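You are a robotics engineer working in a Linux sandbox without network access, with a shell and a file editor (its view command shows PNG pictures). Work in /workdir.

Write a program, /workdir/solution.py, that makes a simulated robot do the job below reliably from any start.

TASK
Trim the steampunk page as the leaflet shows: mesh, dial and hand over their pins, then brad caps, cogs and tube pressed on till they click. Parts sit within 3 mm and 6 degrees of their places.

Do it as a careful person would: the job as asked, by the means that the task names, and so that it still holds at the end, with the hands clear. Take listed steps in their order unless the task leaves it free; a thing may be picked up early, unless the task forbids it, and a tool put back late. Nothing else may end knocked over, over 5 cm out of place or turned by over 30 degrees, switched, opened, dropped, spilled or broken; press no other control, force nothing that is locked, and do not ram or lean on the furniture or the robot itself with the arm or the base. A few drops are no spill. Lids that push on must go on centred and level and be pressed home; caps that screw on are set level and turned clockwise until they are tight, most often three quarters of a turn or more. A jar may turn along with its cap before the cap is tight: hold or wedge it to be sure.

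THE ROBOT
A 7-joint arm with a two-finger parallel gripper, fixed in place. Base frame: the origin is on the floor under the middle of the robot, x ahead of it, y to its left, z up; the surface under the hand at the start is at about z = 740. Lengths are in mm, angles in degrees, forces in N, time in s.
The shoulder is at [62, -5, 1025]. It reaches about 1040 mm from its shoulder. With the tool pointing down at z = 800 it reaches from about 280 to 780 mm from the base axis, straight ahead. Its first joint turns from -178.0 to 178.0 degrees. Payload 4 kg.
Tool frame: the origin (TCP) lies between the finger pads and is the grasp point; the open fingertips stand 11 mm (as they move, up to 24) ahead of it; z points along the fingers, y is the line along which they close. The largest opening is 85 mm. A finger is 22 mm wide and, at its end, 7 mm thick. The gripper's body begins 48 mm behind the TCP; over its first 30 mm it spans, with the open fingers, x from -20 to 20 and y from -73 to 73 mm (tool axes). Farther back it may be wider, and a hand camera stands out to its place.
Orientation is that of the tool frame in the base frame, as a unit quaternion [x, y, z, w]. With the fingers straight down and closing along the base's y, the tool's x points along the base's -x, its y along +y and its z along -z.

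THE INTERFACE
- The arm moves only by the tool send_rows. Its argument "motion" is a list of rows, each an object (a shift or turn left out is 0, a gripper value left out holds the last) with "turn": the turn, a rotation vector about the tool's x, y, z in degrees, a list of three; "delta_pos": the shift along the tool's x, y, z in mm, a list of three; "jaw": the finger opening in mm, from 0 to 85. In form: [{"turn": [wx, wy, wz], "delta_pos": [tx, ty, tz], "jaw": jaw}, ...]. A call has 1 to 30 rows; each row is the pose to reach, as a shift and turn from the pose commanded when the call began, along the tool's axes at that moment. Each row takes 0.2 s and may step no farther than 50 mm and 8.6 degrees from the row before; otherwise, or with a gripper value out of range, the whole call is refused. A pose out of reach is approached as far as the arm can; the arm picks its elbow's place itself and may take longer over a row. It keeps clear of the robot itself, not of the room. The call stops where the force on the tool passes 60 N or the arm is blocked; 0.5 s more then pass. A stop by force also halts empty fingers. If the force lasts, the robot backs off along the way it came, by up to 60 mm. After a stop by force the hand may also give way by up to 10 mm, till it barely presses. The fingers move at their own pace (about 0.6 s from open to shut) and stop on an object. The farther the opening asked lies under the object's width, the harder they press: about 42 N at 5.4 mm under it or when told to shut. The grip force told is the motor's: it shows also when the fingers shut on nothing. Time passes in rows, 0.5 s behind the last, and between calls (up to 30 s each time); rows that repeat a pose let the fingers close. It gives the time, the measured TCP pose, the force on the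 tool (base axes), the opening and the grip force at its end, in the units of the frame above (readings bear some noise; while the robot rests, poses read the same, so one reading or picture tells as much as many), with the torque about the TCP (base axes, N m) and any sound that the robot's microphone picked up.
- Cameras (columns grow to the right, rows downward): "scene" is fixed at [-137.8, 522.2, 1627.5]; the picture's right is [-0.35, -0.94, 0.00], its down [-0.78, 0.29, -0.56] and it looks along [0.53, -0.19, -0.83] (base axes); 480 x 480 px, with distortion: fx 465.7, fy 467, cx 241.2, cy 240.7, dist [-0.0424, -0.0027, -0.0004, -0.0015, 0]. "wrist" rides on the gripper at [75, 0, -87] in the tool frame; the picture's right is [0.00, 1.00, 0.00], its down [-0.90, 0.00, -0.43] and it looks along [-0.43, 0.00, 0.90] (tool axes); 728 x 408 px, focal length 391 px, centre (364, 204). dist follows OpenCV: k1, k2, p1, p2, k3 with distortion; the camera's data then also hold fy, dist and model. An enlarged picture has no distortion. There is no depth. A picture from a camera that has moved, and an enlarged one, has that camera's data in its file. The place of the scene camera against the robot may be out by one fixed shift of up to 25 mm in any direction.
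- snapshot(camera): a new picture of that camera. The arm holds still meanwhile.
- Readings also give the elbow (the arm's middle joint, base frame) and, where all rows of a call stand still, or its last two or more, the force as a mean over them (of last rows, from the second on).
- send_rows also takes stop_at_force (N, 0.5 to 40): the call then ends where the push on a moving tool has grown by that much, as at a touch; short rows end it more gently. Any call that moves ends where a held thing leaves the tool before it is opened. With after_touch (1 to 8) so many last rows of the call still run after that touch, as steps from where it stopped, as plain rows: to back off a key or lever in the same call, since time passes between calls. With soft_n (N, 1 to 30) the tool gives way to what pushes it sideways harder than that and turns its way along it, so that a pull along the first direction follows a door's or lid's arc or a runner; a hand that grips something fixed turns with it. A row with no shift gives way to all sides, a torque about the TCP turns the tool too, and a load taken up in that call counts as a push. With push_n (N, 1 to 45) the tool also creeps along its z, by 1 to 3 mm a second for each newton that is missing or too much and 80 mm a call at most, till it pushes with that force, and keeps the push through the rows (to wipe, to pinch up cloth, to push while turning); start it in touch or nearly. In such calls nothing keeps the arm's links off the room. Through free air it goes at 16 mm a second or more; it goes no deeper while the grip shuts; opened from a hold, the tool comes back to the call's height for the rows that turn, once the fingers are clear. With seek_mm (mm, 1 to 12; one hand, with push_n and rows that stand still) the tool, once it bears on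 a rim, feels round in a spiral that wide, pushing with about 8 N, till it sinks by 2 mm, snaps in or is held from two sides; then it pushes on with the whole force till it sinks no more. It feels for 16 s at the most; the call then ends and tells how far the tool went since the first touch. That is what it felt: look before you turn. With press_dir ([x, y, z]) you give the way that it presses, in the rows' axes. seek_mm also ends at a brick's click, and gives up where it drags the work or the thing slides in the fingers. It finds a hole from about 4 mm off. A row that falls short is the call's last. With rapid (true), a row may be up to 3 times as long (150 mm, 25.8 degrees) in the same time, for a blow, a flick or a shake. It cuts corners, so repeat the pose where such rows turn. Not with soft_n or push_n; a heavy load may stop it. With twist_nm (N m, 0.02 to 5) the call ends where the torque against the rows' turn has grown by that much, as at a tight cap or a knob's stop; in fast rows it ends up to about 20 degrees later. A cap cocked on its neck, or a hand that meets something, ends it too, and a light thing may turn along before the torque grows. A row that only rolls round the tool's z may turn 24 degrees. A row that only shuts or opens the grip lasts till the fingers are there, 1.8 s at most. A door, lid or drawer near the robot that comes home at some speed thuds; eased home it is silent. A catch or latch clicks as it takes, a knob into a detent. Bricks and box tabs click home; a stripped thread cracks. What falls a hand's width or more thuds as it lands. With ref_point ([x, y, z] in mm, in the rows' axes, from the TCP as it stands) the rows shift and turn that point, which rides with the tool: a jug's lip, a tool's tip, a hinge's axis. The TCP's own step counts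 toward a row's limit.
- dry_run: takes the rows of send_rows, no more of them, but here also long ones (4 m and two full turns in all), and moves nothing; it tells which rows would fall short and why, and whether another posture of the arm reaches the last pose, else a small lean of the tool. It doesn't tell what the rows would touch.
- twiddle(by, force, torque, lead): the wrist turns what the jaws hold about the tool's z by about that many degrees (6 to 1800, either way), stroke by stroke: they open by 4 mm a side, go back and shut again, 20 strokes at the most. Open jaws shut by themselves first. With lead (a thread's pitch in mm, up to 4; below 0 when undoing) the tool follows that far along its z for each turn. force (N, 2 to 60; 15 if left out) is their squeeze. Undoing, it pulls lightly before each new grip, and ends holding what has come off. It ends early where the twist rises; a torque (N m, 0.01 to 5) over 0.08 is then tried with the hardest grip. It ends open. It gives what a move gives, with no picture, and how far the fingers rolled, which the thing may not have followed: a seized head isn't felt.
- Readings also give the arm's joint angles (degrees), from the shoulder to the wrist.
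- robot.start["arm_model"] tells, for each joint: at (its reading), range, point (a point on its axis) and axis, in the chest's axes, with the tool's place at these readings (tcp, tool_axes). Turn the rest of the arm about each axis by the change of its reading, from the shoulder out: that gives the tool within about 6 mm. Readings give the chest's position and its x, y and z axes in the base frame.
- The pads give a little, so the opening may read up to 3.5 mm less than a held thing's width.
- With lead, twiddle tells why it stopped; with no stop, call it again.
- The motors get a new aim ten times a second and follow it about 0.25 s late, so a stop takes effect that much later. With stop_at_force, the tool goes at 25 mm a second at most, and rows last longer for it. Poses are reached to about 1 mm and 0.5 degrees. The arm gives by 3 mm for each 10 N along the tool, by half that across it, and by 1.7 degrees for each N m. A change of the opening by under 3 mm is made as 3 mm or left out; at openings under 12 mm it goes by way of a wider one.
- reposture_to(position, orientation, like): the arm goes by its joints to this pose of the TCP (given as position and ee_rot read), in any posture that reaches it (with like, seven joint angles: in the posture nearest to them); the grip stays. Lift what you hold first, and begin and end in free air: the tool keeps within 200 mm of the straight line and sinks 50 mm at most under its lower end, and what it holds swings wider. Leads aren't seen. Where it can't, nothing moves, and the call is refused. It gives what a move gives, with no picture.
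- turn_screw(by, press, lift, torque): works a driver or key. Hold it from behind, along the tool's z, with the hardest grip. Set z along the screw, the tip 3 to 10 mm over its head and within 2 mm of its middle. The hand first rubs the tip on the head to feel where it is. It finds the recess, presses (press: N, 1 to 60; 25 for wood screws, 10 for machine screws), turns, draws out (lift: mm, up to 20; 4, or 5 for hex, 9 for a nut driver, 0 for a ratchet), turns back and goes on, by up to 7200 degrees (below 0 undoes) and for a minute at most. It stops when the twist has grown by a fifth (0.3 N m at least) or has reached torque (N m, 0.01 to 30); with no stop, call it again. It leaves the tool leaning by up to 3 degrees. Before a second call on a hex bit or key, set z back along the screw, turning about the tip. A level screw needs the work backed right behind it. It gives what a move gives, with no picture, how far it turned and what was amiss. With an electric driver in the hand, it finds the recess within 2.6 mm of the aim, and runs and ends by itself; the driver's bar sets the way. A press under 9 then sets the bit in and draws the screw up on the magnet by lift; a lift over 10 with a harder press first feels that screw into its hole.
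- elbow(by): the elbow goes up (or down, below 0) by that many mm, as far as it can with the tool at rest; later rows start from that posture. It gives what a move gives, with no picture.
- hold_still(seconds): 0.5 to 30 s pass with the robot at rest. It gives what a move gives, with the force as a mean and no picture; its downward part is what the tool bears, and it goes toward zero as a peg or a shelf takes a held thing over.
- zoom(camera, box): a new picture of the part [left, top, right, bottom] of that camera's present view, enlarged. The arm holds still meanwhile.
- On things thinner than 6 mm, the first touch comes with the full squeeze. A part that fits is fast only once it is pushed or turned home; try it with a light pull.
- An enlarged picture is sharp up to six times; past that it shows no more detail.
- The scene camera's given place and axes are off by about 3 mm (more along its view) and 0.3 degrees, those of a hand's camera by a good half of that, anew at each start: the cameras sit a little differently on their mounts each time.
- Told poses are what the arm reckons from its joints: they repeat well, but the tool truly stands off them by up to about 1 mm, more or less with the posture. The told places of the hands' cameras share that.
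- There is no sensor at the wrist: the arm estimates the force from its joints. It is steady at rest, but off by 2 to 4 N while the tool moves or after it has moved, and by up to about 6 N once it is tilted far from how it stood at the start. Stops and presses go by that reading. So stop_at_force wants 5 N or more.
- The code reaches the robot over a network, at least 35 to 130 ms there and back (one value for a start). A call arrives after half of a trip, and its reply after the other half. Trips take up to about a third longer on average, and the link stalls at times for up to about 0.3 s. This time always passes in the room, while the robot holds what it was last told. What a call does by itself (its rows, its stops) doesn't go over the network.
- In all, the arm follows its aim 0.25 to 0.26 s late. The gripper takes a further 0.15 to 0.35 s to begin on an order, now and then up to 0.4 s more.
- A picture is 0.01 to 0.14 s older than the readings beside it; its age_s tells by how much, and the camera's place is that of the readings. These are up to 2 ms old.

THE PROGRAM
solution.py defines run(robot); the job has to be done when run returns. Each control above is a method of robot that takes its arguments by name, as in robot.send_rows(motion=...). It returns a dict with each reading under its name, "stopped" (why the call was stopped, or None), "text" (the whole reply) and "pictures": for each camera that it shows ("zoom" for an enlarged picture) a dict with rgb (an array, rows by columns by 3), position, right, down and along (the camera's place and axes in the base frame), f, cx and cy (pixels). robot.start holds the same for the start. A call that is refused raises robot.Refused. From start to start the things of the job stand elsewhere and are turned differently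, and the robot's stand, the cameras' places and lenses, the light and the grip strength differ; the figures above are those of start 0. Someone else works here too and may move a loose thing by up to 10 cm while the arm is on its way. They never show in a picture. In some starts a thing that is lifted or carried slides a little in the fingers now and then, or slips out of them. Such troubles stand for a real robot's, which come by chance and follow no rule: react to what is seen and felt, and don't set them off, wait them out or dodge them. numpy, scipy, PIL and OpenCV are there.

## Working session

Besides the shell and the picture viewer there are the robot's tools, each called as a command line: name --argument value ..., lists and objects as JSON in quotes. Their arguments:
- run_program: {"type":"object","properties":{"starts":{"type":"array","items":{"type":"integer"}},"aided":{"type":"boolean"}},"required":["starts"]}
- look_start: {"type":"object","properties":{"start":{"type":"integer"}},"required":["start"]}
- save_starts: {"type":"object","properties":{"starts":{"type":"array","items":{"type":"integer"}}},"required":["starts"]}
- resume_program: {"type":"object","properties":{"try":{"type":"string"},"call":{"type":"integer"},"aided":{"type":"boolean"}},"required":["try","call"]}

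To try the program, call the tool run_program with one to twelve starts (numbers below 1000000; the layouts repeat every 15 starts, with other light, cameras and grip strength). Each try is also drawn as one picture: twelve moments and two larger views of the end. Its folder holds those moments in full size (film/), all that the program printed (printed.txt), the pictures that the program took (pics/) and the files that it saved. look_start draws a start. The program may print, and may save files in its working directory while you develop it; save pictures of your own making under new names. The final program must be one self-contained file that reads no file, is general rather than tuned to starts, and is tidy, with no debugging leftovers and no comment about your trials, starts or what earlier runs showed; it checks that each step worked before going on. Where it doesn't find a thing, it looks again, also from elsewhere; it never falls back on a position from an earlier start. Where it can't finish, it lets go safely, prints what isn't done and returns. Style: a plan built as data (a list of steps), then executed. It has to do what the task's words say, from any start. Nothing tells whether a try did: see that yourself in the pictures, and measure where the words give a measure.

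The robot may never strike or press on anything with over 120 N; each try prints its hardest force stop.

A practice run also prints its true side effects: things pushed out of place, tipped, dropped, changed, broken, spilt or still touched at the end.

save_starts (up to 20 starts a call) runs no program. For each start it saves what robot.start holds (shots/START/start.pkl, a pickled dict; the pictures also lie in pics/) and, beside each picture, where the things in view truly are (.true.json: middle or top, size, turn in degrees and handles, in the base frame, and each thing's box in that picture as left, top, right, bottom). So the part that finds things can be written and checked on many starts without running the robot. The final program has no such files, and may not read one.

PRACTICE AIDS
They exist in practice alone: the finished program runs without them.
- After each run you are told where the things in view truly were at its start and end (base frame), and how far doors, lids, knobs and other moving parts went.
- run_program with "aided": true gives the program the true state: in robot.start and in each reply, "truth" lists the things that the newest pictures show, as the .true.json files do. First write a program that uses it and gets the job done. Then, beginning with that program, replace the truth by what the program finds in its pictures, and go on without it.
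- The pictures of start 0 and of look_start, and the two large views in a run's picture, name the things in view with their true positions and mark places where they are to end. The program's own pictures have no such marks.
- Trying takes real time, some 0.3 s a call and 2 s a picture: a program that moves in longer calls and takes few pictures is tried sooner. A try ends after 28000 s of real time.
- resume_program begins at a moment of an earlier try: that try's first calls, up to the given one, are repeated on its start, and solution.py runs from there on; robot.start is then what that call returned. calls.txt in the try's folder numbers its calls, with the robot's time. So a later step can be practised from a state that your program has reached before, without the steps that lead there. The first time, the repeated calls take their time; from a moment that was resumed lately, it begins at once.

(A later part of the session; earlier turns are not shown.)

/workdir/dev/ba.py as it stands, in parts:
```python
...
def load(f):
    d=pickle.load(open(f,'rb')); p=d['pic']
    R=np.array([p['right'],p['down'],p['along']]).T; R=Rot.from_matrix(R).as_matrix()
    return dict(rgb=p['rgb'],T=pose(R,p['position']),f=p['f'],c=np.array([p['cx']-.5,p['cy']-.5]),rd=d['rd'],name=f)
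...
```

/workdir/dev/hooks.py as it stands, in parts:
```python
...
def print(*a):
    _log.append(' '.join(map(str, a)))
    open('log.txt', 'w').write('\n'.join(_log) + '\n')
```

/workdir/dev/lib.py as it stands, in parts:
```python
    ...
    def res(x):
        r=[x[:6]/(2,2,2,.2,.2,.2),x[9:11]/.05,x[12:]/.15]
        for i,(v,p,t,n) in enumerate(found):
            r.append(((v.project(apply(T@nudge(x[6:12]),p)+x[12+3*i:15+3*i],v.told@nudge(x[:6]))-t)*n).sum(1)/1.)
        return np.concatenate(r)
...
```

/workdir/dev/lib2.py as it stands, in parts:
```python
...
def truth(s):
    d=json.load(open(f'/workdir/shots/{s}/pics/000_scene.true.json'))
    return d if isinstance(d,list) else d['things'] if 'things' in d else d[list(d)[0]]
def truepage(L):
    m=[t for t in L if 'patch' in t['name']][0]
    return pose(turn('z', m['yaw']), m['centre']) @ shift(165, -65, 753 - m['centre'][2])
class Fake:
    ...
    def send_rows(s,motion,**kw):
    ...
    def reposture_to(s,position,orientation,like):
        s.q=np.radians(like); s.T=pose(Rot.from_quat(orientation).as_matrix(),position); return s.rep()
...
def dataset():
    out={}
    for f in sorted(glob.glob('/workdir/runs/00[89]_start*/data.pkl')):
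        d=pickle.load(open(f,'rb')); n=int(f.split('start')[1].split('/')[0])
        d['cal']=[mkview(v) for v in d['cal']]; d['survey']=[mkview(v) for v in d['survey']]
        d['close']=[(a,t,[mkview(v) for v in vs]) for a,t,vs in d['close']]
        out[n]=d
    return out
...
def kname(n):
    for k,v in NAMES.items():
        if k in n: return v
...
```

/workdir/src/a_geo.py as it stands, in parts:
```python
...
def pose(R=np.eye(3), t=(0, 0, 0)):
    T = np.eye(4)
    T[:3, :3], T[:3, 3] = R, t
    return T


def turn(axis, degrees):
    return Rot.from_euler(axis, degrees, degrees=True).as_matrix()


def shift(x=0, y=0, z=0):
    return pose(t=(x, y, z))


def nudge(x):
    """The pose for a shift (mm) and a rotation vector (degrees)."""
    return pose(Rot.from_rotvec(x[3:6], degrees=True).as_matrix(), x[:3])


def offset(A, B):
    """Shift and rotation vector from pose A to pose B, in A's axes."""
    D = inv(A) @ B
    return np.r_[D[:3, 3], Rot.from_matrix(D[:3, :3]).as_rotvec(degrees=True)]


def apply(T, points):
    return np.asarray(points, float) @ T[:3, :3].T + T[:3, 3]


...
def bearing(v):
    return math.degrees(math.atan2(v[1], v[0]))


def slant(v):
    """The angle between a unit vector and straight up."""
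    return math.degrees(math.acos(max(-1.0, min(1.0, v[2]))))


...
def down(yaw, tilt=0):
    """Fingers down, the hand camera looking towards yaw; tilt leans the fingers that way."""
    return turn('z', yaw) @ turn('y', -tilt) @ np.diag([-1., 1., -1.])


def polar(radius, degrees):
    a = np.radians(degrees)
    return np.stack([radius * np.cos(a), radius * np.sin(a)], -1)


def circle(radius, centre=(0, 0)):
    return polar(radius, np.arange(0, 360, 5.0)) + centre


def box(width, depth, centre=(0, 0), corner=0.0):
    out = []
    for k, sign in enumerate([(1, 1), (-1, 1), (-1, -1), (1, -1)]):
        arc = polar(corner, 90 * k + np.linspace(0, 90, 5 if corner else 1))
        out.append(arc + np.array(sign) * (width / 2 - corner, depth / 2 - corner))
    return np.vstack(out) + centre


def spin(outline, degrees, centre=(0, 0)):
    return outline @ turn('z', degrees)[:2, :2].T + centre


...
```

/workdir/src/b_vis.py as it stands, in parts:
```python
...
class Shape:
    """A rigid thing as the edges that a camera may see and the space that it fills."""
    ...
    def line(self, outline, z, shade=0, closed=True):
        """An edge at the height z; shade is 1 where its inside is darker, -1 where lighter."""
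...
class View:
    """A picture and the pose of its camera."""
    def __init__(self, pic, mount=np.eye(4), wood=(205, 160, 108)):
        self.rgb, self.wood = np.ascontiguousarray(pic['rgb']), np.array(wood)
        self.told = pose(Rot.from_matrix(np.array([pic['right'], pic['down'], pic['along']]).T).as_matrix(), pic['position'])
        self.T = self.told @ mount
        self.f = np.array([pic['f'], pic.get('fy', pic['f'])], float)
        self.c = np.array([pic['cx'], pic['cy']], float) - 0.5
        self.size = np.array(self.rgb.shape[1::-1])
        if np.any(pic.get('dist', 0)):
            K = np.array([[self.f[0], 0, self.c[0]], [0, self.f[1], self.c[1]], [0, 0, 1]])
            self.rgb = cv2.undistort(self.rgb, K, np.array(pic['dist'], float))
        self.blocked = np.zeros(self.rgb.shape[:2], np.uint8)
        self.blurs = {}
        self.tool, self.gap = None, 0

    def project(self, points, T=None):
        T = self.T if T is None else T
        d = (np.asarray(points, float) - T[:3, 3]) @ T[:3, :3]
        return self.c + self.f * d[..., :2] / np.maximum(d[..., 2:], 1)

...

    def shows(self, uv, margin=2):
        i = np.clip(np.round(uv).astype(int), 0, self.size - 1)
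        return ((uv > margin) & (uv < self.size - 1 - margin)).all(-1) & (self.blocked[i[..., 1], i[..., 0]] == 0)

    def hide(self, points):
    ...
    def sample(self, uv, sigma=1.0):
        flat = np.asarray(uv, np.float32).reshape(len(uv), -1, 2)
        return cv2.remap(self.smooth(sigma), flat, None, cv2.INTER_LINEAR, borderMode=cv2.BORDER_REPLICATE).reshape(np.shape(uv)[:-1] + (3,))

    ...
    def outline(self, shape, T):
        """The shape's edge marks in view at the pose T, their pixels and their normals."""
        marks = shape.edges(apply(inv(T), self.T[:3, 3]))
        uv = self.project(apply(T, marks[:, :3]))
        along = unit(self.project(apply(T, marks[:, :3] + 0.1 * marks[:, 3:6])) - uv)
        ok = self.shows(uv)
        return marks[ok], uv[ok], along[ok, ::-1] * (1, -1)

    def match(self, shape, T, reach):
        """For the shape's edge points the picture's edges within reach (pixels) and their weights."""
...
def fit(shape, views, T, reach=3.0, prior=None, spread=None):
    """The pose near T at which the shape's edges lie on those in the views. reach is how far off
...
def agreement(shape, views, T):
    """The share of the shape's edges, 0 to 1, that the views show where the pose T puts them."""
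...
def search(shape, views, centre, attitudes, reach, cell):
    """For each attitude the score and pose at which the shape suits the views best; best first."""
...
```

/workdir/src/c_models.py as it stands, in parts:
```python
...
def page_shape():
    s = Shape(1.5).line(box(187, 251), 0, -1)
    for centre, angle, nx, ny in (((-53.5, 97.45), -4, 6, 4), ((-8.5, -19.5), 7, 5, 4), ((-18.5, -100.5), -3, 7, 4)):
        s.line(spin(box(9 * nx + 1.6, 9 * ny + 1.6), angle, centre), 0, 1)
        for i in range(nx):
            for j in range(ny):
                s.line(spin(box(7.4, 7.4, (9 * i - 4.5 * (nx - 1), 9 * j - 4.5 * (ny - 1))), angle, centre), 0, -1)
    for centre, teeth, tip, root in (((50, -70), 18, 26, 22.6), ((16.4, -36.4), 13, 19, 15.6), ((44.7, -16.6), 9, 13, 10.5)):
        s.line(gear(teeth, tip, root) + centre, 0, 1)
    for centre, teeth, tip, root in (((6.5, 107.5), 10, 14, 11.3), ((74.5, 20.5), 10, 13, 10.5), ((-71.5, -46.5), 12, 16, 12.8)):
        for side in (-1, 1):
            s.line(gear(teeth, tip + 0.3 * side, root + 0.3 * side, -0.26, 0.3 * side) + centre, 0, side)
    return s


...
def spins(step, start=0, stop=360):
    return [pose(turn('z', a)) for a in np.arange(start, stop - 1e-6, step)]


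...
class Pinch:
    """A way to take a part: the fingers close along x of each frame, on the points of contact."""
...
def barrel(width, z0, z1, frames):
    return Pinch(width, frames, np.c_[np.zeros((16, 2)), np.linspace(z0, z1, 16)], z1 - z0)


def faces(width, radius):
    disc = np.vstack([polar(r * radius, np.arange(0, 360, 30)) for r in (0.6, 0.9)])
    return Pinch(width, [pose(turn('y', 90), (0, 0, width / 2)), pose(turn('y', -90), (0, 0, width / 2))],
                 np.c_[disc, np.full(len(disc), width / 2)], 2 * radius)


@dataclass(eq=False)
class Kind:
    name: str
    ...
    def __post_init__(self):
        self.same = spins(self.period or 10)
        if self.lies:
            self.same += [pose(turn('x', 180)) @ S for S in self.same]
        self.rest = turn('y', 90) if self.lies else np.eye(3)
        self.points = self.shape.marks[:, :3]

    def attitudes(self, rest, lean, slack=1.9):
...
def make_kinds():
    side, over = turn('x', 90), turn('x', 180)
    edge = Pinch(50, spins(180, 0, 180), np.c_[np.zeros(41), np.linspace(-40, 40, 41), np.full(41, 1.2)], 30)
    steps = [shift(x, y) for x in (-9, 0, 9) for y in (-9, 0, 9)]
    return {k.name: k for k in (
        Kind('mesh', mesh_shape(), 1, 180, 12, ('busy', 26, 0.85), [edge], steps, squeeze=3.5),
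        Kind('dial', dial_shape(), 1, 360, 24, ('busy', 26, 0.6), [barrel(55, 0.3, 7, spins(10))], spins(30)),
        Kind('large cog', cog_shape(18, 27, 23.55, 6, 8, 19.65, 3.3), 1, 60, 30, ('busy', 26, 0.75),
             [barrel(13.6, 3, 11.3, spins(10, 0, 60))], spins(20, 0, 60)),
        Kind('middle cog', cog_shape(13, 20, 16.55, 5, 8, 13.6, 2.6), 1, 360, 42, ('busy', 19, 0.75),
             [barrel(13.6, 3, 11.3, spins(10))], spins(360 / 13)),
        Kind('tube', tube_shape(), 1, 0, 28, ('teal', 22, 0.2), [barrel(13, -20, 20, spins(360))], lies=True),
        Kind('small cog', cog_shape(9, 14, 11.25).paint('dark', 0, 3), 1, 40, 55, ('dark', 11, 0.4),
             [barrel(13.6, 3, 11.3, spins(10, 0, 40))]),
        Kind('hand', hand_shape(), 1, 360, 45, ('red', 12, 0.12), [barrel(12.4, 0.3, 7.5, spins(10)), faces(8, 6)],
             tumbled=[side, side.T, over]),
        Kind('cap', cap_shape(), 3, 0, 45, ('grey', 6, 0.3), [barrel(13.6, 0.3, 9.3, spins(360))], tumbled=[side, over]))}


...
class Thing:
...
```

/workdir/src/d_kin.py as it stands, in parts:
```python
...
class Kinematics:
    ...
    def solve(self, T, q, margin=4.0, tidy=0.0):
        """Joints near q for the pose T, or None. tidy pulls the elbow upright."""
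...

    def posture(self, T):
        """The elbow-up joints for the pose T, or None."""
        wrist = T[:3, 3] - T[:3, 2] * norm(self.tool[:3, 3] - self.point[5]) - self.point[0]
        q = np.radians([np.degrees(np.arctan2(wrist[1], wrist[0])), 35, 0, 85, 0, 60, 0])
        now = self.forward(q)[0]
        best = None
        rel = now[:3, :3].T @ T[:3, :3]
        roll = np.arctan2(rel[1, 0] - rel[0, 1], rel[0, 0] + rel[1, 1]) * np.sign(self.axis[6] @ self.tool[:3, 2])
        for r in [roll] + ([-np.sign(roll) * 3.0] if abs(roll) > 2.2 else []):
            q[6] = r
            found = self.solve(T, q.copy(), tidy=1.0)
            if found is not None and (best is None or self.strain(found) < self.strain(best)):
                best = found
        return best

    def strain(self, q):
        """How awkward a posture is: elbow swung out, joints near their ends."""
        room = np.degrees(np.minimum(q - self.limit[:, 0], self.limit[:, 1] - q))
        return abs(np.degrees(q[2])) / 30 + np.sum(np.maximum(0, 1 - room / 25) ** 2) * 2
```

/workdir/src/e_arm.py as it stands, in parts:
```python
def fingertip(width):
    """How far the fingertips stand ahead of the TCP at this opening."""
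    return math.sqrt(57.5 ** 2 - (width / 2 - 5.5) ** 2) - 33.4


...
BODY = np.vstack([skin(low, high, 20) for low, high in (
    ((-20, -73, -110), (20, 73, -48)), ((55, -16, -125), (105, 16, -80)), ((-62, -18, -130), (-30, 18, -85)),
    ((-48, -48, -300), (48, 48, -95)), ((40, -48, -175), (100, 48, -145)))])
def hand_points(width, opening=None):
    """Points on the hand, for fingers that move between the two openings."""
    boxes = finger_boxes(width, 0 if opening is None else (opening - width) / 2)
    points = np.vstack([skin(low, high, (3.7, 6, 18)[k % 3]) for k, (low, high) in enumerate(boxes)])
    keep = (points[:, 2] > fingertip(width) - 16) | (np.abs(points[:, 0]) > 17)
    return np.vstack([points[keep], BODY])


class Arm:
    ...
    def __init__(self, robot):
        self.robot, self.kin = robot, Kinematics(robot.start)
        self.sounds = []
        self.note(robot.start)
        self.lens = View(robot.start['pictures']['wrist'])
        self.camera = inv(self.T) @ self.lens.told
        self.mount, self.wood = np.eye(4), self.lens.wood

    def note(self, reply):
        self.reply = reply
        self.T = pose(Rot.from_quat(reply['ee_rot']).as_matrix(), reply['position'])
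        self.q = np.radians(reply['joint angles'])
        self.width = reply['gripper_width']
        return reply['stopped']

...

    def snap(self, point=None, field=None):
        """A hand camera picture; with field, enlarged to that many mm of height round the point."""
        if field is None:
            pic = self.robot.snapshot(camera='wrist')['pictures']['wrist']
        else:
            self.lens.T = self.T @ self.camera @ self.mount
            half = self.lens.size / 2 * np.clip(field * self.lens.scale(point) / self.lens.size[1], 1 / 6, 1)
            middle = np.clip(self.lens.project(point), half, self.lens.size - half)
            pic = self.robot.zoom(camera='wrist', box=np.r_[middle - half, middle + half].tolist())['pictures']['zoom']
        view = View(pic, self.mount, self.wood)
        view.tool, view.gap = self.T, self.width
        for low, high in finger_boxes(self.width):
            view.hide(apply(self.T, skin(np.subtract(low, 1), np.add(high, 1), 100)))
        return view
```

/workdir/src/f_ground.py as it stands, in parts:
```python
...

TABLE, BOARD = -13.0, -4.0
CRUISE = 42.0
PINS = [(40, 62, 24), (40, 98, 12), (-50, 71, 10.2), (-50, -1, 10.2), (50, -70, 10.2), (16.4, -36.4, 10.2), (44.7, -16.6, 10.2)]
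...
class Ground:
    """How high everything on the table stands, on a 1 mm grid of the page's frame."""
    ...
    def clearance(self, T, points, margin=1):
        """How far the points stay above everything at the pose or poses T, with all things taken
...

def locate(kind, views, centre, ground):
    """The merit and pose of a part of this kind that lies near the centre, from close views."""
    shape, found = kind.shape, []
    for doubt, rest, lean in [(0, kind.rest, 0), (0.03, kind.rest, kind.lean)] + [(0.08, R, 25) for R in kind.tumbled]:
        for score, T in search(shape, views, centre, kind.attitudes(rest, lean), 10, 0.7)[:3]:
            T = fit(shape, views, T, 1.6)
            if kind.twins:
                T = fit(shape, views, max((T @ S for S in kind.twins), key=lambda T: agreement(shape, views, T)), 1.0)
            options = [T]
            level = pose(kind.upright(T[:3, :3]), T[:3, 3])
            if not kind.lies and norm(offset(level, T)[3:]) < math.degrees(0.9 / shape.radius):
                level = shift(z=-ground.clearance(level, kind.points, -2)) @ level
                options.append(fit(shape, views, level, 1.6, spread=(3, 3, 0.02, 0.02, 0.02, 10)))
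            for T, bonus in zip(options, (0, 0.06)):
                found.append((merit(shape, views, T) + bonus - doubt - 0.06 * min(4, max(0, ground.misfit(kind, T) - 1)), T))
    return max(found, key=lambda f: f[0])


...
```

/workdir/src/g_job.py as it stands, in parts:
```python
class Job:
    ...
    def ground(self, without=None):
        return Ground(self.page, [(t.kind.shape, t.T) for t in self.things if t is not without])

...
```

```bash
cd /workdir; python - <<'E'
import re
p='src/b_vis.py'; s=open(p).read()
s=s.replace("""        ok = self.shows(uv)
        return marks[ok]""","""        ok = self.shows(uv)
        if self.tool is not None:
            ok |= self.frames(uv) & (np.abs(apply(inv(self.tool) @ T, marks[:, :3])[:, 1]) < self.gap / 2)
        return marks[ok]""")
s=s.replace("""    def shows(self, uv, margin=2):
        i = np.clip(np.round(uv).astype(int), 0, self.size - 1)
        return ((uv > margin) & (uv < self.size - 1 - margin)).all(-1) & (self.blocked[i[..., 1], i[..., 0]] == 0)
""","""    def frames(self, uv):
        return ((uv > 2) & (uv < self.size - 3)).all(-1)

    def shows(self, uv):
        i = np.clip(np.round(uv).astype(int), 0, self.size - 1)
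        return self.frames(uv) & (self.blocked[i[..., 1], i[..., 0]] == 0)
""")
s=s.replace("self.tool, self.gap = None, 0\n","self.tool, self.gap = None, 0  # a held part shows between the fingers\n")
open(p,'w').write(s)
p='src/c_models.py'; s=open(p).read()
s=s.replace("""    s = Shape(1.5).line(box(187, 251), 0, -1)
""","""    s = Shape(1.5).line(box(187, 251), 0, -1)
    s.radius = 125
""")
open(p,'w').write(s)
p='src/f_ground.py'; s=open(p).read()
s=s.replace("""def locate(kind""",'''def spot_page(view):
    """Poses of what may be the page, a pale oblong in a rim of wood, in a view; best first."""
    cell, grid = 5, np.arange(-900, 901, 5)
    uv = view.project(np.stack(np.meshgrid(grid, grid, TABLE_TOP - TABLE), -1)[:, :, 0])
    rgb, seen = view.sample(uv) + 5, view.shows(uv)
    blue = np.log(rgb[..., 2] / rgb[..., 0])
    pale = np.float32(np.clip((blue - np.percentile(blue[seen], 25)) / 0.25 - 0.4, 0, 1) * seen)
    scores = []
    for yaw in range(0, 180, 4):
        masks = [cv2.fillPoly(np.zeros((91, 91), np.float32), [np.round(spin(o, yaw) / cell + 45).astype(np.int32) for o in outlines], 1)
                 for outlines in ([box(177, 241)], [box(270, 310), box(200, 264)])]
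        scores.append(sum(cv2.filter2D(layer, -1, m / m.sum()) for layer, m in zip((pale, seen - pale), masks)))
    best, found = np.max(scores, 0), []
    while best.max() > 1.1 and len(found) < 3:
        j, i = np.unravel_index(best.argmax(), best.shape)
        found.append(pose(turn('z', 4 * np.argmax([s[j, i] for s in scores])), (grid[i], grid[j], TABLE_TOP - TABLE)))
        cv2.circle(best, (int(i), int(j)), 30, 0, -1)
    return found


def locate_page(shape, view):
    """How well a hand camera view shows the page, and its pose."""
    found = [(0, None)]
    for guess in spot_page(view)[:1]:
        attitudes = [guess[:3, :3] @ turn('z', half + a) for half in (0, 180) for a in np.arange(-9, 10, 1.5)]
        for score, T in search(shape, [view], guess[:3, 3], attitudes, 24, 2.0)[:3]:
            T = fit(shape, [view], T, 6, spread=(20, 20, 10, 0.1, 0.1, 5))
            found.append((agreement(shape, [view], T), T))
    return max(found, key=lambda f: f[0])


def locate(kind''')
s=s.replace("TABLE, BOARD = -13.0, -4.0\n","TABLE_TOP = 740.0  # in the base frame\nTABLE, BOARD = -13.0, -4.0  # these and all further heights are in the page's frame\n")
open(p,'w').write(s)
E
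cat > dev/t14.py <<'E'
exec(open('/workdir/dev/lib2.py').read())
P=page_shape()
for f in sorted(glob.glob('/workdir/shots/*/start.pkl'),key=lambda f:int(f.split('/')[3])):
    n=int(f.split('/')[3]); st=pickle.load(open(f,'rb'))
    try: TP=truepage(truth(n))
    except Exception: TP=truepage(truth(n%15))
    t0=time.time(); fs=spot_page(View(st['pictures']['scene']))
    e=lambda T:(lambda x:'(%.0f %.0f %.0f)'%(x[0],x[1],(bearing((inv(TP)@T)[:3,0])+90)%180-90))(offset(TP,T))
    sc,T=locate_page(P,View(st['pictures']['wrist']))
    print(n,TP[:2,3].round(),round(norm(TP[:2,3])),'yaw-bearing',round(bearing(TP[:3,1])-bearing(TP[:3,3])),[e(T) for T in fs],'wrist %.2f'%sc,None if T is None else offset(TP,T).round(1),'%.1f'%(time.time()-t0))
E
OMP_NUM_THREADS=1 python dev/t14.py
```

```text
0 [379. 413.] 561 yaw-bearing -3 ['(-4 -9 1)', '(-46 288 81)', '(325 -323 89)'] wrist 0.14 [111.8 281.3   1.2  -0.    0.  -98.5] 1.2
1 [343. 519.] 622 yaw-bearing -12 ['(1 -5 1)', '(-186 324 89)', '(100 -316 89)'] wrist 0.78 [ 1.1  1.6 -5.2 -0.  -0.   0.2] 1.0
2 [343. 449.] 565 yaw-bearing -8 ['(-9 -9 1)', '(-232 -316 -39)', '(-20 -436 -39)'] wrist 0.78 [ 1.6  1.6 -1.1  0.1  0.1 -0.1] 1.0
3 [379. 413.] 561 yaw-bearing -3 ['(14 -12 1)', '(102 260 85)', '(-138 310 33)'] wrist 0.13 [ 499.4 -310.7   -6.5    0.    -0.    90. ] 1.0
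4 [460.  25.] 461 yaw-bearing -3 ['(-0 5 2)', '(-50 340 10)', '(230 375 2)'] wrist 0.65 [ 1.1  0.  -2.4  0.   0.1  0.1] 1.0
5 [379. 484.] 615 yaw-bearing -7 ['(11 -9 1)', '(-968 -395 -39)', '(36 -494 -43)'] wrist 0.64 [-1.3 -0.7 -0.1  0.   0.  -0.3] 1.0
6 [343. 519.] 622 yaw-bearing -12 ['(5 -1 1)', '(-41 271 -79)', '(192 327 -3)'] wrist 0.14 [ 557.1 -307.7    0.3    0.    -0.    89.9] 1.0
7 [308. 413.] 515 yaw-bearing -8 ['(0 -4 1)', '(39 289 85)', '(-286 317 41)'] wrist 0.17 [ 80.1 294.2   3.   -0.   -0.   87.4] 1.0
8 [379. 413.] 561 yaw-bearing -3 ['(14 2 1)', '(162 271 89)', '(-85 320 33)'] wrist 0.77 [-1.   0.8 -1.9 -0.   0.1  0. ] 1.0
9 [308. 484.] 574 yaw-bearing -13 ['(8 -12 1)', '(-38 274 89)', '(-289 299 49)'] wrist 0.10 [-199.9  -28.2    1.    -0.    -0.     0.1] 1.0
10 [460. 175.] 492 yaw-bearing -21 ['(-15 -5 2)', '(-110 315 -86)', '(110 340 -86)'] wrist 0.13 [484.1 426.8  -6.5   0.    0.  -36.8] 1.0
11 [460.  75.] 466 yaw-bearing -9 ['(-20 -5 2)', '(-105 285 -78)', '(195 415 -42)'] wrist 0.70 [-1.2  3.  -0.8  0.1  0.  -0.2] 1.0
12 [343. 378.] 511 yaw-bearing -3 ['(4 -22 1)', '(177 286 89)', '(-21 279 -87)'] wrist 0.71 [ 1.9  3.8 -1.   0.1  0.1 -0. ] 1.0
13 [308. 555.] 635 yaw-bearing -16 ['(-5 1 1)', '(688 150 -43)', '(-19 298 -83)'] wrist 0.09 [ 315.1  252.4    2.9   -0.     0.  -120.1] 1.0
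14 [343. 449.] 565 yaw-bearing -8 ['(8 -19 1)', '(-9 253 73)', '(-264 345 49)'] wrist 0.12 [-227.2  -49.8   -7.4   -0.     0.   -89.9] 1.0
15 [379. 413.] 561 yaw-bearing -3 ['(-4 6 1)', '(-50 299 81)', '(816 -108 1)'] wrist 0.54 [ 1.4  5.2 -2.1  0.1  0.1  0.2] 1.0
20 [379. 484.] 615 yaw-bearing -7 ['(-24 -23 1)', '(-70 256 -75)', '(577 153 -47)'] wrist 0.57 [ 0.4  1.7 -2.3 -0.   0.  -0. ] 1.0
26 [460.  75.] 466 yaw-bearing -9 ['(-5 -15 2)', '(-95 275 -78)', '(205 415 -30)'] wrist 0.07 [-495.4  399.1    0.1    0.    -0.  -129.1] 0.9
41 [460.  75.] 466 yaw-bearing -9 ['(-5 -0 2)', '(-95 285 -82)', '(-220 -20 2)'] wrist 0.18 [  -0.1   47.    -0.1   -0.    -0.  -179.8] 1.1
```

```bash
cd /workdir; python - <<'E'
p='src/e_arm.py'; s=open(p).read()
a=s.index('    def note(self'); b=s.index('    def snap(self')
s=s[:a]+'''    def note(self, reply, aim=None, settle=0.0):
        """Takes in a reply. Rows count from the commanded pose, so that is kept as aim."""
        self.reply = reply
        self.T = pose(Rot.from_quat(reply['ee_rot']).as_matrix(), reply['position'])
        self.q = np.radians(reply['joint angles'])
        self.width = reply['gripper_width']
        if aim is None or reply['stopped'] or self.misses(aim, 2.5):
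            self.aim = self.T
        else:
            self.aim = aim @ nudge(settle * offset(aim, self.T))
        if reply['stopped'] or 'sound' in reply['text']: print('      !', reply['stopped'], [l for l in reply['text'].splitlines() if not l.startswith(('chest', 'elbow', 'joint', 'ee_rot', 'wrist_t'))])  #DEV
        return reply['stopped']

    def follow(self, path, jaw=None, **options):
        """Goes through the poses. Returns why it stopped, or None."""
        for first in range(0, len(path), 30):
            steps = [offset(self.aim, T) for T in path[first:first + 30]]
            rows = [dict(delta_pos=x[:3].tolist(), turn=x[3:].tolist()) for x in steps]
            if jaw is not None:
                rows = [dict(row, jaw=float(jaw)) for row in rows]
            last = path[first + len(rows) - 1]
            stopped = self.note(self.robot.send_rows(motion=rows, **options), last, 0.25 * (norm(steps[-1]) > 10))
            if stopped or self.misses(last, 15):
                return stopped
        return None

    def line(self, goal, step=40, jaw=None, **options):
        return self.follow(between(self.aim, goal, step) + [goal], jaw, **options)

    def creep(self, goals, force=7):
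        """Goes to the goals in turn, slowly over the last stretch, and stops at a touch."""
        path = [T for A, B in zip([self.aim] + goals, goals) for T in between(A, B, 1 if B is goals[-1] else 4)]
        return self.follow(path, stop_at_force=force)

    def jaws(self, width):
        self.follow([self.aim] * 3, min(85, width))

    def misses(self, goal, mm):
        x = offset(self.T, goal)
        return max(norm(x[:3]), norm(x[3:])) > mm

    def reposture(self, goal, q):
        self.note(self.robot.reposture_to(position=goal[:3, 3].tolist(), like=np.degrees(q).tolist(),
                                          orientation=Rot.from_matrix(goal[:3, :3]).as_quat().tolist()), goal)

'''+s[b:]
s=s.replace("        self.sounds = []\n","")
open(p,'w').write(s)
p='src/a_geo.py'; s=open(p).read()
s=s.replace('''def apply(T, points):''','''def between(A, B, step):
    """Poses on the straight way from A to B, at most step mm and 7 degrees apart."""
    x = offset(A, B)
    n = max(1, math.ceil(norm(x[:3]) / step), math.ceil(norm(x[3:]) / 7))
    return [A @ nudge(x * k / n) for k in range(1, n + 1)]


def apply(T, points):''')
s=s.replace('''    """The angle between a unit vector and straight up."""
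    return math.degrees(math.acos(max(-1.0, min(1.0, v[2]))))''','''    """The angle between unit vectors and straight up."""
    return np.degrees(np.arccos(np.clip(v[..., 2], -1, 1)))''')
open(p,'w').write(s)
E
cat > src/f_grip.py <<'E'
# ---------------------------------------------------------------- choosing a grip

STEEPEST = 62  # how far the hand may lean, in degrees


@dataclass
class Grip:
    hold: np.ndarray  # the tool's pose in the part's frame
    width: float
    opening: float
    seat: np.ndarray


def holds(kind, pinch):
    """Tool poses in the part's frame that pinch it this way, and how poor each hold is."""
    tip, centre = fingertip(pinch.width), pinch.contact.mean(0)
    frames = [S @ F for S in kind.same for F in pinch.frames]
    across = np.array([[0, 1, 0], [1, 0, 0], [0, 0, -1.]])
    poses, costs = [], []
    for pitch, side, depth in itertools.product(range(0, 360, 10), (0, -3.5, 3.5, -7, 7, -10, 10), np.arange(-2, 9.1, 0.75)):
        R = turn('x', pitch) @ across
        x, y, z = ((pinch.contact - centre) @ pinch.frames[0][:3, :3] @ R + (side, 0, -depth)).T
        covered = pinch.length * np.clip(np.minimum(11 - np.abs(x), -z) / 2.5, 0, 1).mean()
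        if covered > 1.5:
            poses.append(pose(R, -R @ (side, 0, tip - depth)))
            costs.append(4 / covered + 0.03 * abs(side))
    anchors = np.array([pose(F[:3, :3], centre) for F in frames])
    return (anchors[:, None] @ np.array(poses)).reshape(-1, 4, 4), np.tile(costs, len(anchors))


def lean_cost(tools, weight):
    lean = slant(-tools[..., :3, 2])
    return np.where(lean < STEEPEST, weight * (lean / 30) ** 2, np.inf)


def fouling_cost(kind, width, hold):
    """The cost of the fingers coming near those pieces of the part that they are not to touch."""
    x, y, z = np.moveaxis(np.float32(kind.points - hold[:, None, :3, 3]) @ np.float32(hold[:, :3, :3]), -1, 0)
    gap = np.where(np.abs(y) > width / 2 + 0.8, np.maximum(z - fingertip(width), np.abs(x) - 11.5), 9).min(1)
    return np.where(gap > 0.3, 0.4 * np.maximum(0, 1.3 - gap), np.inf)


def room_cost(ground, tools, width, opening, least):
    """The cost of the hand coming near anything at these poses and on its way in."""
    points = hand_points(width, opening)
    room = ground.clearance(tools, points)
    cost = np.where(room > least, 0.4 * np.maximum(0, 1.2 - room), np.inf)
    ok = np.isfinite(cost)
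    for back in (5, 12):
        cost[ok] += np.where(ground.clearance(tools[ok] @ shift(z=-back), points) > 0, 0, np.inf)
    cost[ok] += 0.7 * (ground.clearance(tools[ok], points, 3) < np.minimum(room[ok], 0) - 0.5)
    cost[ok] += 2.0 * (ground.clearance(tools[ok], BODY, 8) < 6)
    return cost


def choose_grip(thing, seats, ground, kin, shunned=(), limit=6.0):
    """The easiest grip by which the thing can be taken where it lies and set down at one of the
    seats, which are (pose, cost, drop allowed); None if there is none. shunned are tool poses
    that did not work."""
    kind, best = thing.kind, None
    places, extra, drops = map(np.array, zip(*seats))
    downs = -places[:, 2, :3]
    for pinch in kind.pinches:
        hold, cost = holds(kind, pinch)
        tools = thing.T @ hold
        cost = cost + lean_cost(tools, 0.4)
        for T in shunned:
            cost += 0.8 * (np.einsum('nij,ij->n', tools[:, :3, :3], T[:3, :3]) > 2.75)
        lean = np.degrees(np.arccos(np.clip(hold[:, :3, 2] @ downs.T, -1, 1)))
        at_seat = np.where(lean < STEEPEST, 0.7 * (lean / 30) ** 2, np.inf) + extra
        bound = cost + at_seat.min(1)
        order = np.argsort(bound)
        for batch in np.array_split(order, math.ceil(len(order) / 400)):
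            if bound[batch[0]] >= limit:
                break
            sofar = cost[batch] + fouling_cost(kind, pinch.width, hold[batch])
            batch, sofar = batch[sofar < limit], sofar[sofar < limit]
            openings = np.array([11, 6]) + pinch.width
            rooms = np.array([room_cost(ground, tools[batch], pinch.width, o, 0.3) + 0.6 * k for k, o in enumerate(openings)])
            sofar = sofar + rooms.min(0)
            for k in np.argsort(sofar + at_seat[batch].min(1)):
                i = batch[k]
                if sofar[k] + at_seat[i].min() >= limit:
                    break
                spent = sofar[k] + reach_cost(kin, tools[i])
                near = np.flatnonzero(spent + at_seat[i] < limit)
                totals = spent + at_seat[i, near] + room_cost(ground, places[near] @ hold[i], pinch.width, pinch.width + 6, -drops[near])
                for j in np.argsort(totals)[:12]:
                    if totals[j] < limit:
                        total = totals[j] + reach_cost(kin, places[near[j]] @ hold[i])
                        if total < limit:
                            limit, best = total - 0.08, Grip(hold[i], pinch.width, openings[rooms[:, k].argmin()], places[near[j]])
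    print('   grip cost %.2f' % limit, best and (slant(-(thing.T @ best.hold)[:3, 2]).round(), slant(-(best.seat @ best.hold)[:3, 2]).round(), best.opening, apply(inv(best.hold), kind.pinches[0].contact.mean(0)).round(1) - (0, 0, fingertip(best.width)), ground.clearance(thing.T @ best.hold, hand_points(best.width)).round(1), ground.clearance(best.seat @ best.hold, hand_points(best.width)).round(1)))  #DEV
    return best


def reach_cost(kin, tool):
    """How awkward it is for the arm to bring the tool down to this pose."""
    q = kin.posture(tool)
    return np.inf if q is None or kin.solve(shift(z=55) @ tool, q) is None else 0.4 * kin.strain(q)


E
mv src/f_grip.py src/f_h_grip.py; mv src/f_ground.py src/f_g_ground.py
cat > dev/t15.py <<'E'
exec(open('/workdir/dev/lib2.py').read())
K=make_kinds()
SE={'mesh':((-50,35,0),0),'dial':((40,62,0),0),'hand':((40,62,8),30),'cap':((-50,71,2.4),0),'large cog':((50,-70,2),0),'middle cog':((16.4,-36.4,2),0),'small cog':((44.7,-16.6,2),0),'tube':((-46,-88,9),0)}
if not os.path.exists('dev/things.pkl'):
    D=dataset(); res={**pickle.load(open('dev/res_0.pkl','rb')),**pickle.load(open('dev/res_1.pkl','rb'))}; out={}
    for n,d in D.items():
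        out[n]=(d['page'],[(kname(a),res[n,i]) for i,(a,t,vs) in enumerate(d['close']) if (n,i) in res])
    pickle.dump(out,open('dev/things.pkl','wb'))
TH=pickle.load(open('dev/things.pkl','rb'))
for n in list(TH)[int(sys.argv[1])::2]:
    page,L=TH[n]; things=[Thing(K[k],T) for k,T in L]; kin=Fake(n%15).k; print('==',n)
    for t in things:
        if sys.argv[2:] and t.kind.name.split()[0] not in sys.argv[2:]: continue
        g=Ground(page,[(-330,240),(330,240)],[u for u in things if u is not t]); p,y=SE[t.kind.name]
        seat=page@pose(turn('z',y)@t.kind.rest,p); t0=time.time(); print('%-10s'%t.kind.name,end='')
        choose_grip(t,[(seat@S,0,2.5) for S in t.kind.same],g,kin); print('\033[F',end='') if 0 else None
        print('      %.1fs'%(time.time()-t0),flush=True)
E
export OMP_NUM_THREADS=1; python dev/t15.py 20;  (timeout 500 python dev/t15.py 0 > /tmp/a0 2>&1 & timeout 500 python dev/t15.py 1 > /tmp/a1 2>&1; wait); cat /tmp/a0 /tmp/a1 | sed 's/np.float..//g; s/array//' | awk '/^      /{print prev, $0; next} /^==/{print} {prev=$0}' | tr -s ' ' | head -70
```

```text
== 11
large cog grip cost 0.91 ((14.0), (0.0), (24.6), ([ 0. , 0. , -3.29]), (3.6), (5.9)) 1.2s
tube grip cost 0.21 ((4.0), (0.0), np.int64(24), ([ 0. , 0. , -4.79]), (1.6), (4.2)) 0.8s
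middle cog grip cost 0.75 ((0.0), (0.0), (24.6), ([ 0. , 0. , -3.29]), (3.9), (5.9)) 0.2s
small cog grip cost 1.00 ((23.0), (0.0), (24.6), ([ 0. , 0. , -2.49]), (3.4), (6.6)) 0.4s
mesh grip cost 1.57 ((0.0), (0.0), np.int64(61), ([ 0. , 0. , -0.99]), (8.2), (0.2)) 1.5s
hand grip cost 6.00 None 0.3s
cap grip cost 1.22 ((10.0), (10.0), (24.6), ([ 3.5 , 0. , -2.49]), (1.0), (3.4)) 1.9s
cap grip cost 0.65 ((0.0), (0.0), (24.6), ([-3.5 , 0. , -3.29]), (1.5), (4.0)) 0.3s
cap grip cost 6.00 None 1.3s
dial grip cost 0.87 ((0.0), (0.0), np.int64(66), ([ 0. , 0. , -2.52]), (1.2), (1.1)) 0.4s
== 5
small cog grip cost 1.24 ((19.0), (10.0), (24.6), ([ 0. , 0. , -1.79]), (4.8), (5.5)) 1.4s
tube grip cost 6.00 None 4.0s
large cog grip cost 0.74 ((0.0), (0.0), (24.6), ([ 0. , 0. , -3.29]), (3.9), (5.9)) 0.3s
middle cog grip cost 1.02 ((19.0), (0.0), (24.6), ([ 0. , 0. , -3.29]), (3.8), (5.9)) 0.8s
mesh grip cost 1.61 ((0.0), (0.0), np.int64(61), ([ 0. , 0. , -0.99]), (7.6), (0.2)) 2.8s
cap grip cost 0.55 ((0.0), (0.0), (24.6), ([ 0. , 0. , -3.29]), (1.5), (4.0)) 0.3s
hand grip cost 6.00 None 0.3s
dial grip cost 0.90 ((0.0), (0.0), np.int64(66), ([ 0. , 0. , -2.52]), (1.2), (1.1)) 0.4s
cap grip cost 0.55 ((0.0), (0.0), (24.6), ([ 0. , 0. , -3.29]), (1.5), (4.0)) 0.3s
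cap grip cost 0.55 ((0.0), (0.0), (24.6), ([ 0. , 0. , -3.29]), (1.5), (4.0)) 0.4s
== 15
middle cog grip cost 0.67 ((0.0), (0.0), (24.6), ([ 0. , 0. , -2.49]), (4.7), (6.6)) 0.2s
tube grip cost 0.39 ((10.0), (10.0), np.int64(24), ([-0. , 0. , -2.49]), (1.3), (4.6)) 1.9s
small cog grip cost 0.74 ((0.0), (0.0), (24.6), ([ 0. , 0. , -3.29]), (3.9), (5.9)) 0.2s
mesh grip cost 1.56 ((0.0), (0.0), np.int64(61), ([ 0. , 0. , -0.99]), (8.2), (0.2)) 1.9s
large cog grip cost 0.74 ((0.0), (0.0), (24.6), ([ 0. , 0. , -3.29]), (3.9), (5.9)) 0.3s
cap grip cost 0.81 ((2.0), (0.0), (24.6), ([ 3.5 , 0. , -3.29]), (0.9), (4.0)) 0.4s
cap grip cost 0.53 ((1.0), (0.0), (24.6), ([ 0. , 0. , -3.99]), (1.1), (3.2)) 0.3s
hand grip cost 0.76 ((1.0), (0.0), (23.4), ([ 0. , 0. , -3.3]), (0.9), (8.6)) 0.3s
cap grip cost 0.55 ((0.0), (0.0), (24.6), ([ 0. , 0. , -3.29]), (1.6), (4.0)) 0.3s
dial grip cost 0.93 ((15.0), (0.0), np.int64(66), ([ 0. , 0. , -2.52]), (1.4), (1.1)) 0.7s
== 17
tube grip cost 1.74 ((30.0), (30.0), np.int64(24), ([-3.5 , 0. , -1.79]), (1.1), (3.7)) 17.4s
middle cog grip cost 0.87 ((17.0), (0.0), (24.6), ([ 0. , 0. , -3.29]), (3.1), (5.9)) 0.2s
small cog grip cost 0.74 ((0.0), (0.0), (24.6), ([ 0. , 0. , -3.29]), (3.5), (5.9)) 0.3s
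large cog grip cost 0.74 ((0.0), (0.0), (24.6), ([ 0. , 0. , -3.29]), (3.6), (5.9)) 0.3s
mesh grip cost 1.59 ((0.0), (0.0), np.int64(61), ([ 0. , 0. , -0.99]), (8.2), (0.2)) 2.6s
cap grip cost 0.57 ((0.0), (0.0), (24.6), ([ 0. , 0. , -3.29]), (1.5), (4.0)) 0.4s
cap grip cost 0.55 ((0.0), (0.0), (24.6), ([ 0. , 0. , -3.29]), (1.5), (4.0)) 0.5s
cap grip cost 0.55 ((0.0), (0.0), (24.6), ([ 0. , 0. , -3.29]), (1.5), (4.0)) 0.3s
dial grip cost 0.83 ((0.0), (0.0), np.int64(66), ([ 0. , 0. , -2.52]), (1.2), (1.1)) 0.5s
hand grip cost 0.76 ((1.0), (0.0), (23.4), ([ 0. , 0. , -2.5]), (1.3), (9.4)) 0.3s
== 19
middle cog grip cost 0.75 ((0.0), (0.0), (24.6), ([ 0. , 0. , -3.29]), (3.9), (5.9)) 0.2s
tube grip cost 0.70 ((9.0), (0.0), np.int64(24), ([ 0. , 0. , -0.99]), (0.8), (8.0)) 1.3s
mesh grip cost 2.09 ((0.0), (0.0), np.int64(61), ([ 0. , 0. , -1.79]), (6.5), (-0.5)) 1.6s
small cog grip cost 1.12 ((0.0), (0.0), (24.6), ([ 0. , 0. , -3.29]), (3.9), (5.9)) 0.7s
cap grip cost 1.11 ((10.0), (10.0), (24.6), ([-0. , 0. , -1.79]), (1.1), (3.6)) 3.9s
cap grip cost 1.21 ((11.0), (10.0), (24.6), ([ 3.5 , 0. , -1.79]), (1.3), (4.2)) 1.7s
large cog grip cost 0.82 ((0.0), (0.0), (24.6), ([ 0. , 0. , -3.29]), (3.9), (5.9)) 1.1s
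hand grip cost 0.76 ((2.0), (0.0), (23.4), ([ 0. , 0. , -2.5]), (1.2), (9.4)) 0.3s
dial grip cost 0.96 ((17.0), (0.0), np.int64(66), ([ 0. , 0. , -2.52]), (1.5), (1.1)) 0.8s
cap grip cost 0.55 ((0.0), (0.0), (24.6), ([ 0. , 0. , -3.29]), (1.5), (4.0)) 0.4s
== 22
tube grip cost 6.00 None 3.5s
middle cog grip cost 0.74 ((0.0), (0.0), (24.6), ([ 0. , 0. , -3.29]), (3.9), (5.9)) 0.3s
small cog grip cost 0.74 ((0.0), (0.0), (24.6), ([ 0. , 0. , -3.29]), (3.9), (5.9)) 0.2s
large cog grip cost 0.90 ((18.0), (0.0), (24.6), ([ 0. , 0. , -2.49]), (4.3), (6.6)) 0.5s
mesh grip cost 1.57 ((0.0), (0.0), np.int64(61), ([ 0. , 0. , -0.99]), (8.2), (0.2)) 1.9s
cap grip cost 0.55 ((0.0), (0.0), (24.6), ([ 0. , 0. , -3.29]), (1.5), (4.0)) 0.4s
cap grip cost 0.55 ((0.0), (0.0), (24.6), ([ 0. , 0. , -3.29]), (1.5), (4.0)) 0.3s
hand grip cost 0.77 ((1.0), (0.0), (23.4), ([ 0. , 0. , -2.5]), (1.2), (9.4)) 0.3s
cap grip cost 0.55 ((0.0), (0.0), (24.6), ([ 0. , 0. , -3.29]), (1.5), (4.0)) 0.3s
dial grip cost 0.90 ((12.0), (0.0), np.int64(66), ([ 0. , 0. , -2.52]), (3.0), (1.1)) 1.2s
== 25
middle cog grip cost 0.74 ((0.0), (0.0), (24.6), ([ 0. , 0. , -3.29]), (3.9), (5.9)) 0.2s
tube grip cost 0.64 ((4.0), (0.0), np.int64(24), ([ 0. , 0. , -0.99]), (0.6), (8.0)) 1.3s
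large cog grip cost 0.76 ((0.0), (0.0), (24.6), ([ 0. , 0. , -3.29]), (3.9), (5.9)) 0.9s
```

```bash
cd /workdir; cat /tmp/a0 /tmp/a1 | sed 's/np.float..//g; s/array//' | awk '/^      /{print n, prev, $0; next} /^==/{n=$2} {prev=$0}' | tr -s ' ' | awk '{for(i=1;i<=NF;i++) if($i=="cost" && $(i+1)>1.3 && $2!="mesh") print}'; cat > /tmp/q.py <<'E'
exec(open('/workdir/dev/lib2.py').read())
TH=pickle.load(open('/workdir/dev/things.pkl','rb'))
for n,(page,L) in TH.items():
    kin=Fake(n%15).k
    for k,T in L:
        if k=='tube':
            p=T[:3,3]; o=bearing(p)
            print(n,p.round(),round(norm(p[:2])),apply(inv(page),p).round(),'axis-outward',round((bearing(T[:3,2])-o+90)%180-90),[(lean,kin.posture(pose(turn('z',o)@turn('y',-lean)@down(180),p+(0,0,20))) is not None) for lean in (0,10,20,30,40,50)])
E
python /tmp/q.py
```

```text
11 hand grip cost 6.00 None 0.3s
11 cap grip cost 6.00 None 1.3s
5 tube grip cost 6.00 None 4.0s
5 hand grip cost 6.00 None 0.3s
17 tube grip cost 1.74 ((30.0), (30.0), np.int64(24), ([-3.5 , 0. , -1.79]), (1.1), (3.7)) 17.4s
22 tube grip cost 6.00 None 3.5s
28 tube grip cost 2.45 ((30.0), (30.0), np.int64(19), ([-7. , 0. , -3.29]), (1.4), (3.7)) 12.5s
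28 hand grip cost 2.53 ((10.0), (10.0), (23.4), ([-10., 0., -1.]), (2.7), (10.7)) 0.7s
9 tube grip cost 6.00 None 17.2s
9 small cog grip cost 1.81 ((29.0), (10.0), (24.6), ([ 0. , -0. , -1.79]), (3.1), (5.5)) 1.2s
21 small cog grip cost 2.09 ((11.0), (30.0), (24.6), ([-7. , 0. , -0.99]), (7.5), (6.3)) 31.5s
21 tube grip cost 1.94 ((30.0), (30.0), np.int64(24), ([-0. , -0. , 2.01]), (1.7), (2.7)) 5.6s
11 [603. 358. 756.] 702 [-284.  143.    3.] axis-outward 22 [(0, True), (10, True), (20, True), (30, True), (40, True), (50, True)]
14 [184. 759. 751.] 781 [-331.  107.   -2.] axis-outward 84 [(0, False), (10, True), (20, True), (30, True), (40, True), (50, True)]
5 [281. 813. 747.] 860 [-301.  163.   -6.] axis-outward 78 [(0, False), (10, False), (20, False), (30, True), (40, True), (50, True)]
9 [234. 829. 747.] 862 [-295.  192.   -6.] axis-outward -77 [(0, False), (10, False), (20, False), (30, True), (40, True), (50, True)]
15 [269. 714. 755.] 763 [-290.  134.    2.] axis-outward 71 [(0, False), (10, True), (20, True), (30, True), (40, True), (50, True)]
16 [210. 741. 756.] 770 [-251.   62.    3.] axis-outward -31 [(0, False), (10, True), (20, True), (30, True), (40, True), (50, True)]
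17 [169. 801. 747.] 819 [-372.  126.   -6.] axis-outward -41 [(0, False), (10, False), (20, True), (30, True), (40, True), (50, True)]
18 [305. 731. 752.] 792 [-276.  173.   -2.] axis-outward -13 [(0, False), (10, True), (20, True), (30, True), (40, True), (50, True)]
19 [566. 267. 755.] 626 [-241.  106.    2.] axis-outward -63 [(0, True), (10, True), (20, True), (30, True), (40, True), (50, True)]
21 [202. 789. 756.] 814 [-290.   91.    3.] axis-outward -28 [(0, False), (10, False), (20, True), (30, True), (40, True), (50, True)]
22 [138. 705. 747.] 719 [-326.   86.   -6.] axis-outward -26 [(0, True), (10, True), (20, True), (30, True), (40, True), (50, True)]
23 [274. 731. 755.] 781 [-298.  151.    2.] axis-outward -16 [(0, False), (10, True), (20, True), (30, True), (40, True), (50, True)]
25 [561. 461. 756.] 726 [-287.  101.    3.] axis-outward -58 [(0, True), (10, True), (20, True), (30, True), (40, True), (50, True)]
27 [179. 676. 753.] 700 [-327.   94.   -1.] axis-outward 77 [(0, True), (10, True), (20, True), (30, True), (40, True), (50, True)]
28 [107. 824. 747.] 831 [-331.   49.   -6.] axis-outward -21 [(0, False), (10, False), (20, True), (30, True), (40, True), (50, True)]
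```

```bash
cd /workdir; python - <<'E'
p='src/c_models.py'; s=open(p).read()
a=s.index('def faces('); b=s.index('@dataclass(eq=False)\nclass Kind')
s=s[:a]+'''def faces(width, radius, z, length):
    disc = np.vstack([polar(r * radius, np.arange(0, 360, 30)) for r in (0.6, 0.9)])
    return Pinch(width, [pose(turn('y', 90)), pose(turn('y', -90))], np.c_[disc, np.full(len(disc), z)], length)


'''+s[b:]
s=s.replace("faces(8, 6)]","faces(8, 6, 4, 12)]").replace("[barrel(13, -20, 20, spins(360))], lies=True)","\n             [barrel(13, -20, 20, spins(360)), faces(58, 6.3, 0, 7)], lies=True)").replace("0.2), \n","0.2),\n")
s=s.replace("        self.points = self.shape.marks[:, :3]\n","        self.points = self.shape.marks[:, :3]\n")
open(p,'w').write(s)
p='src/f_h_grip.py'; s=open(p).read()
s=s.replace("""    frames = [S @ F for S in kind.same for F in pinch.frames]
""","""    frames = [S @ F for S in kind.same for F in pinch.frames]
    if abs(frames[0][2, 0]) > 0.5:
        frames = pinch.frames
""")
s=s.replace("0.4 * np.maximum(0, 1.2 - room), np.inf)","np.where(least > 0, 0.4, 0.15) * np.maximum(0, 1.2 - room), np.inf)")
s=s.replace("""    downs = -places[:, 2, :3]
""","""    downs, known = -places[:, 2, :3], {}

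    def reach_cost(tool):
        key = tuple(np.round(np.r_[8 * tool[:3, :3].ravel(), tool[:3, 3] / 25]))
        if key not in known:
            q = kin.posture(tool)
            known[key] = np.inf if q is None or kin.solve(shift(z=55) @ tool, q) is None else 0.4 * kin.strain(q)
        return known[key]

""")
s=s.replace("reach_cost(kin, ","reach_cost(")
s=s[:s.index("def reach_cost(tool):\n    \"\"\"How")]
s=s.replace("cost = cost + lean_cost(tools, 0.4)","cost = np.where(kin.within(tools), cost + lean_cost(tools, 0.4), np.inf)")
open(p,'w').write(s)
p='src/d_kin.py'; s=open(p).read()
s=s.replace('''    def posture(self, T):''','''    def within(self, tools):
        """Whether the arm is long enough for these tool poses."""
        wrists = tools[:, :3, 3] - tools[:, :3, 2] * norm(self.tool[:3, 3] - self.point[5])
        joints = self.point[[1, 3, 5]]
        return norm(wrists - joints[0], axis=1) < norm(np.diff(joints, axis=0), axis=1).sum()

    def posture(self, T):''')
open(p,'w').write(s)
E
python - <<'E'
exec(open('/workdir/dev/lib2.py').read())
k=Fake(0).k; print(k.point,k.axis,np.degrees(k.limit),k.tool[:3,3])
E
```

```text
[[  60.     0.   896.4]
 [  62.    -5.  1024.8]
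 [ 117.1   10.1 1227.4]
 [ 165.7   36.  1430.5]
 [ 319.2  175.8 1411.5]
 [ 399.2  244.6 1401.5]
 [ 399.1  244.7 1234.1]] [[ 0.    0.    1.  ]
 [-0.37  0.93  0.  ]
 [-0.25 -0.1  -0.96]
 [-0.64  0.76  0.09]
 [-0.76 -0.65  0.09]
 [-0.65  0.76  0.  ]
 [-0.   -0.    1.  ]] [[-175.  175.]
 [-126.  126.]
 [-175.  175.]
 [   2.  145.]
 [-175.  175.]
 [-117.  117.]
 [-175.  175.]] [ 399.1  244.7 1092. ]
```

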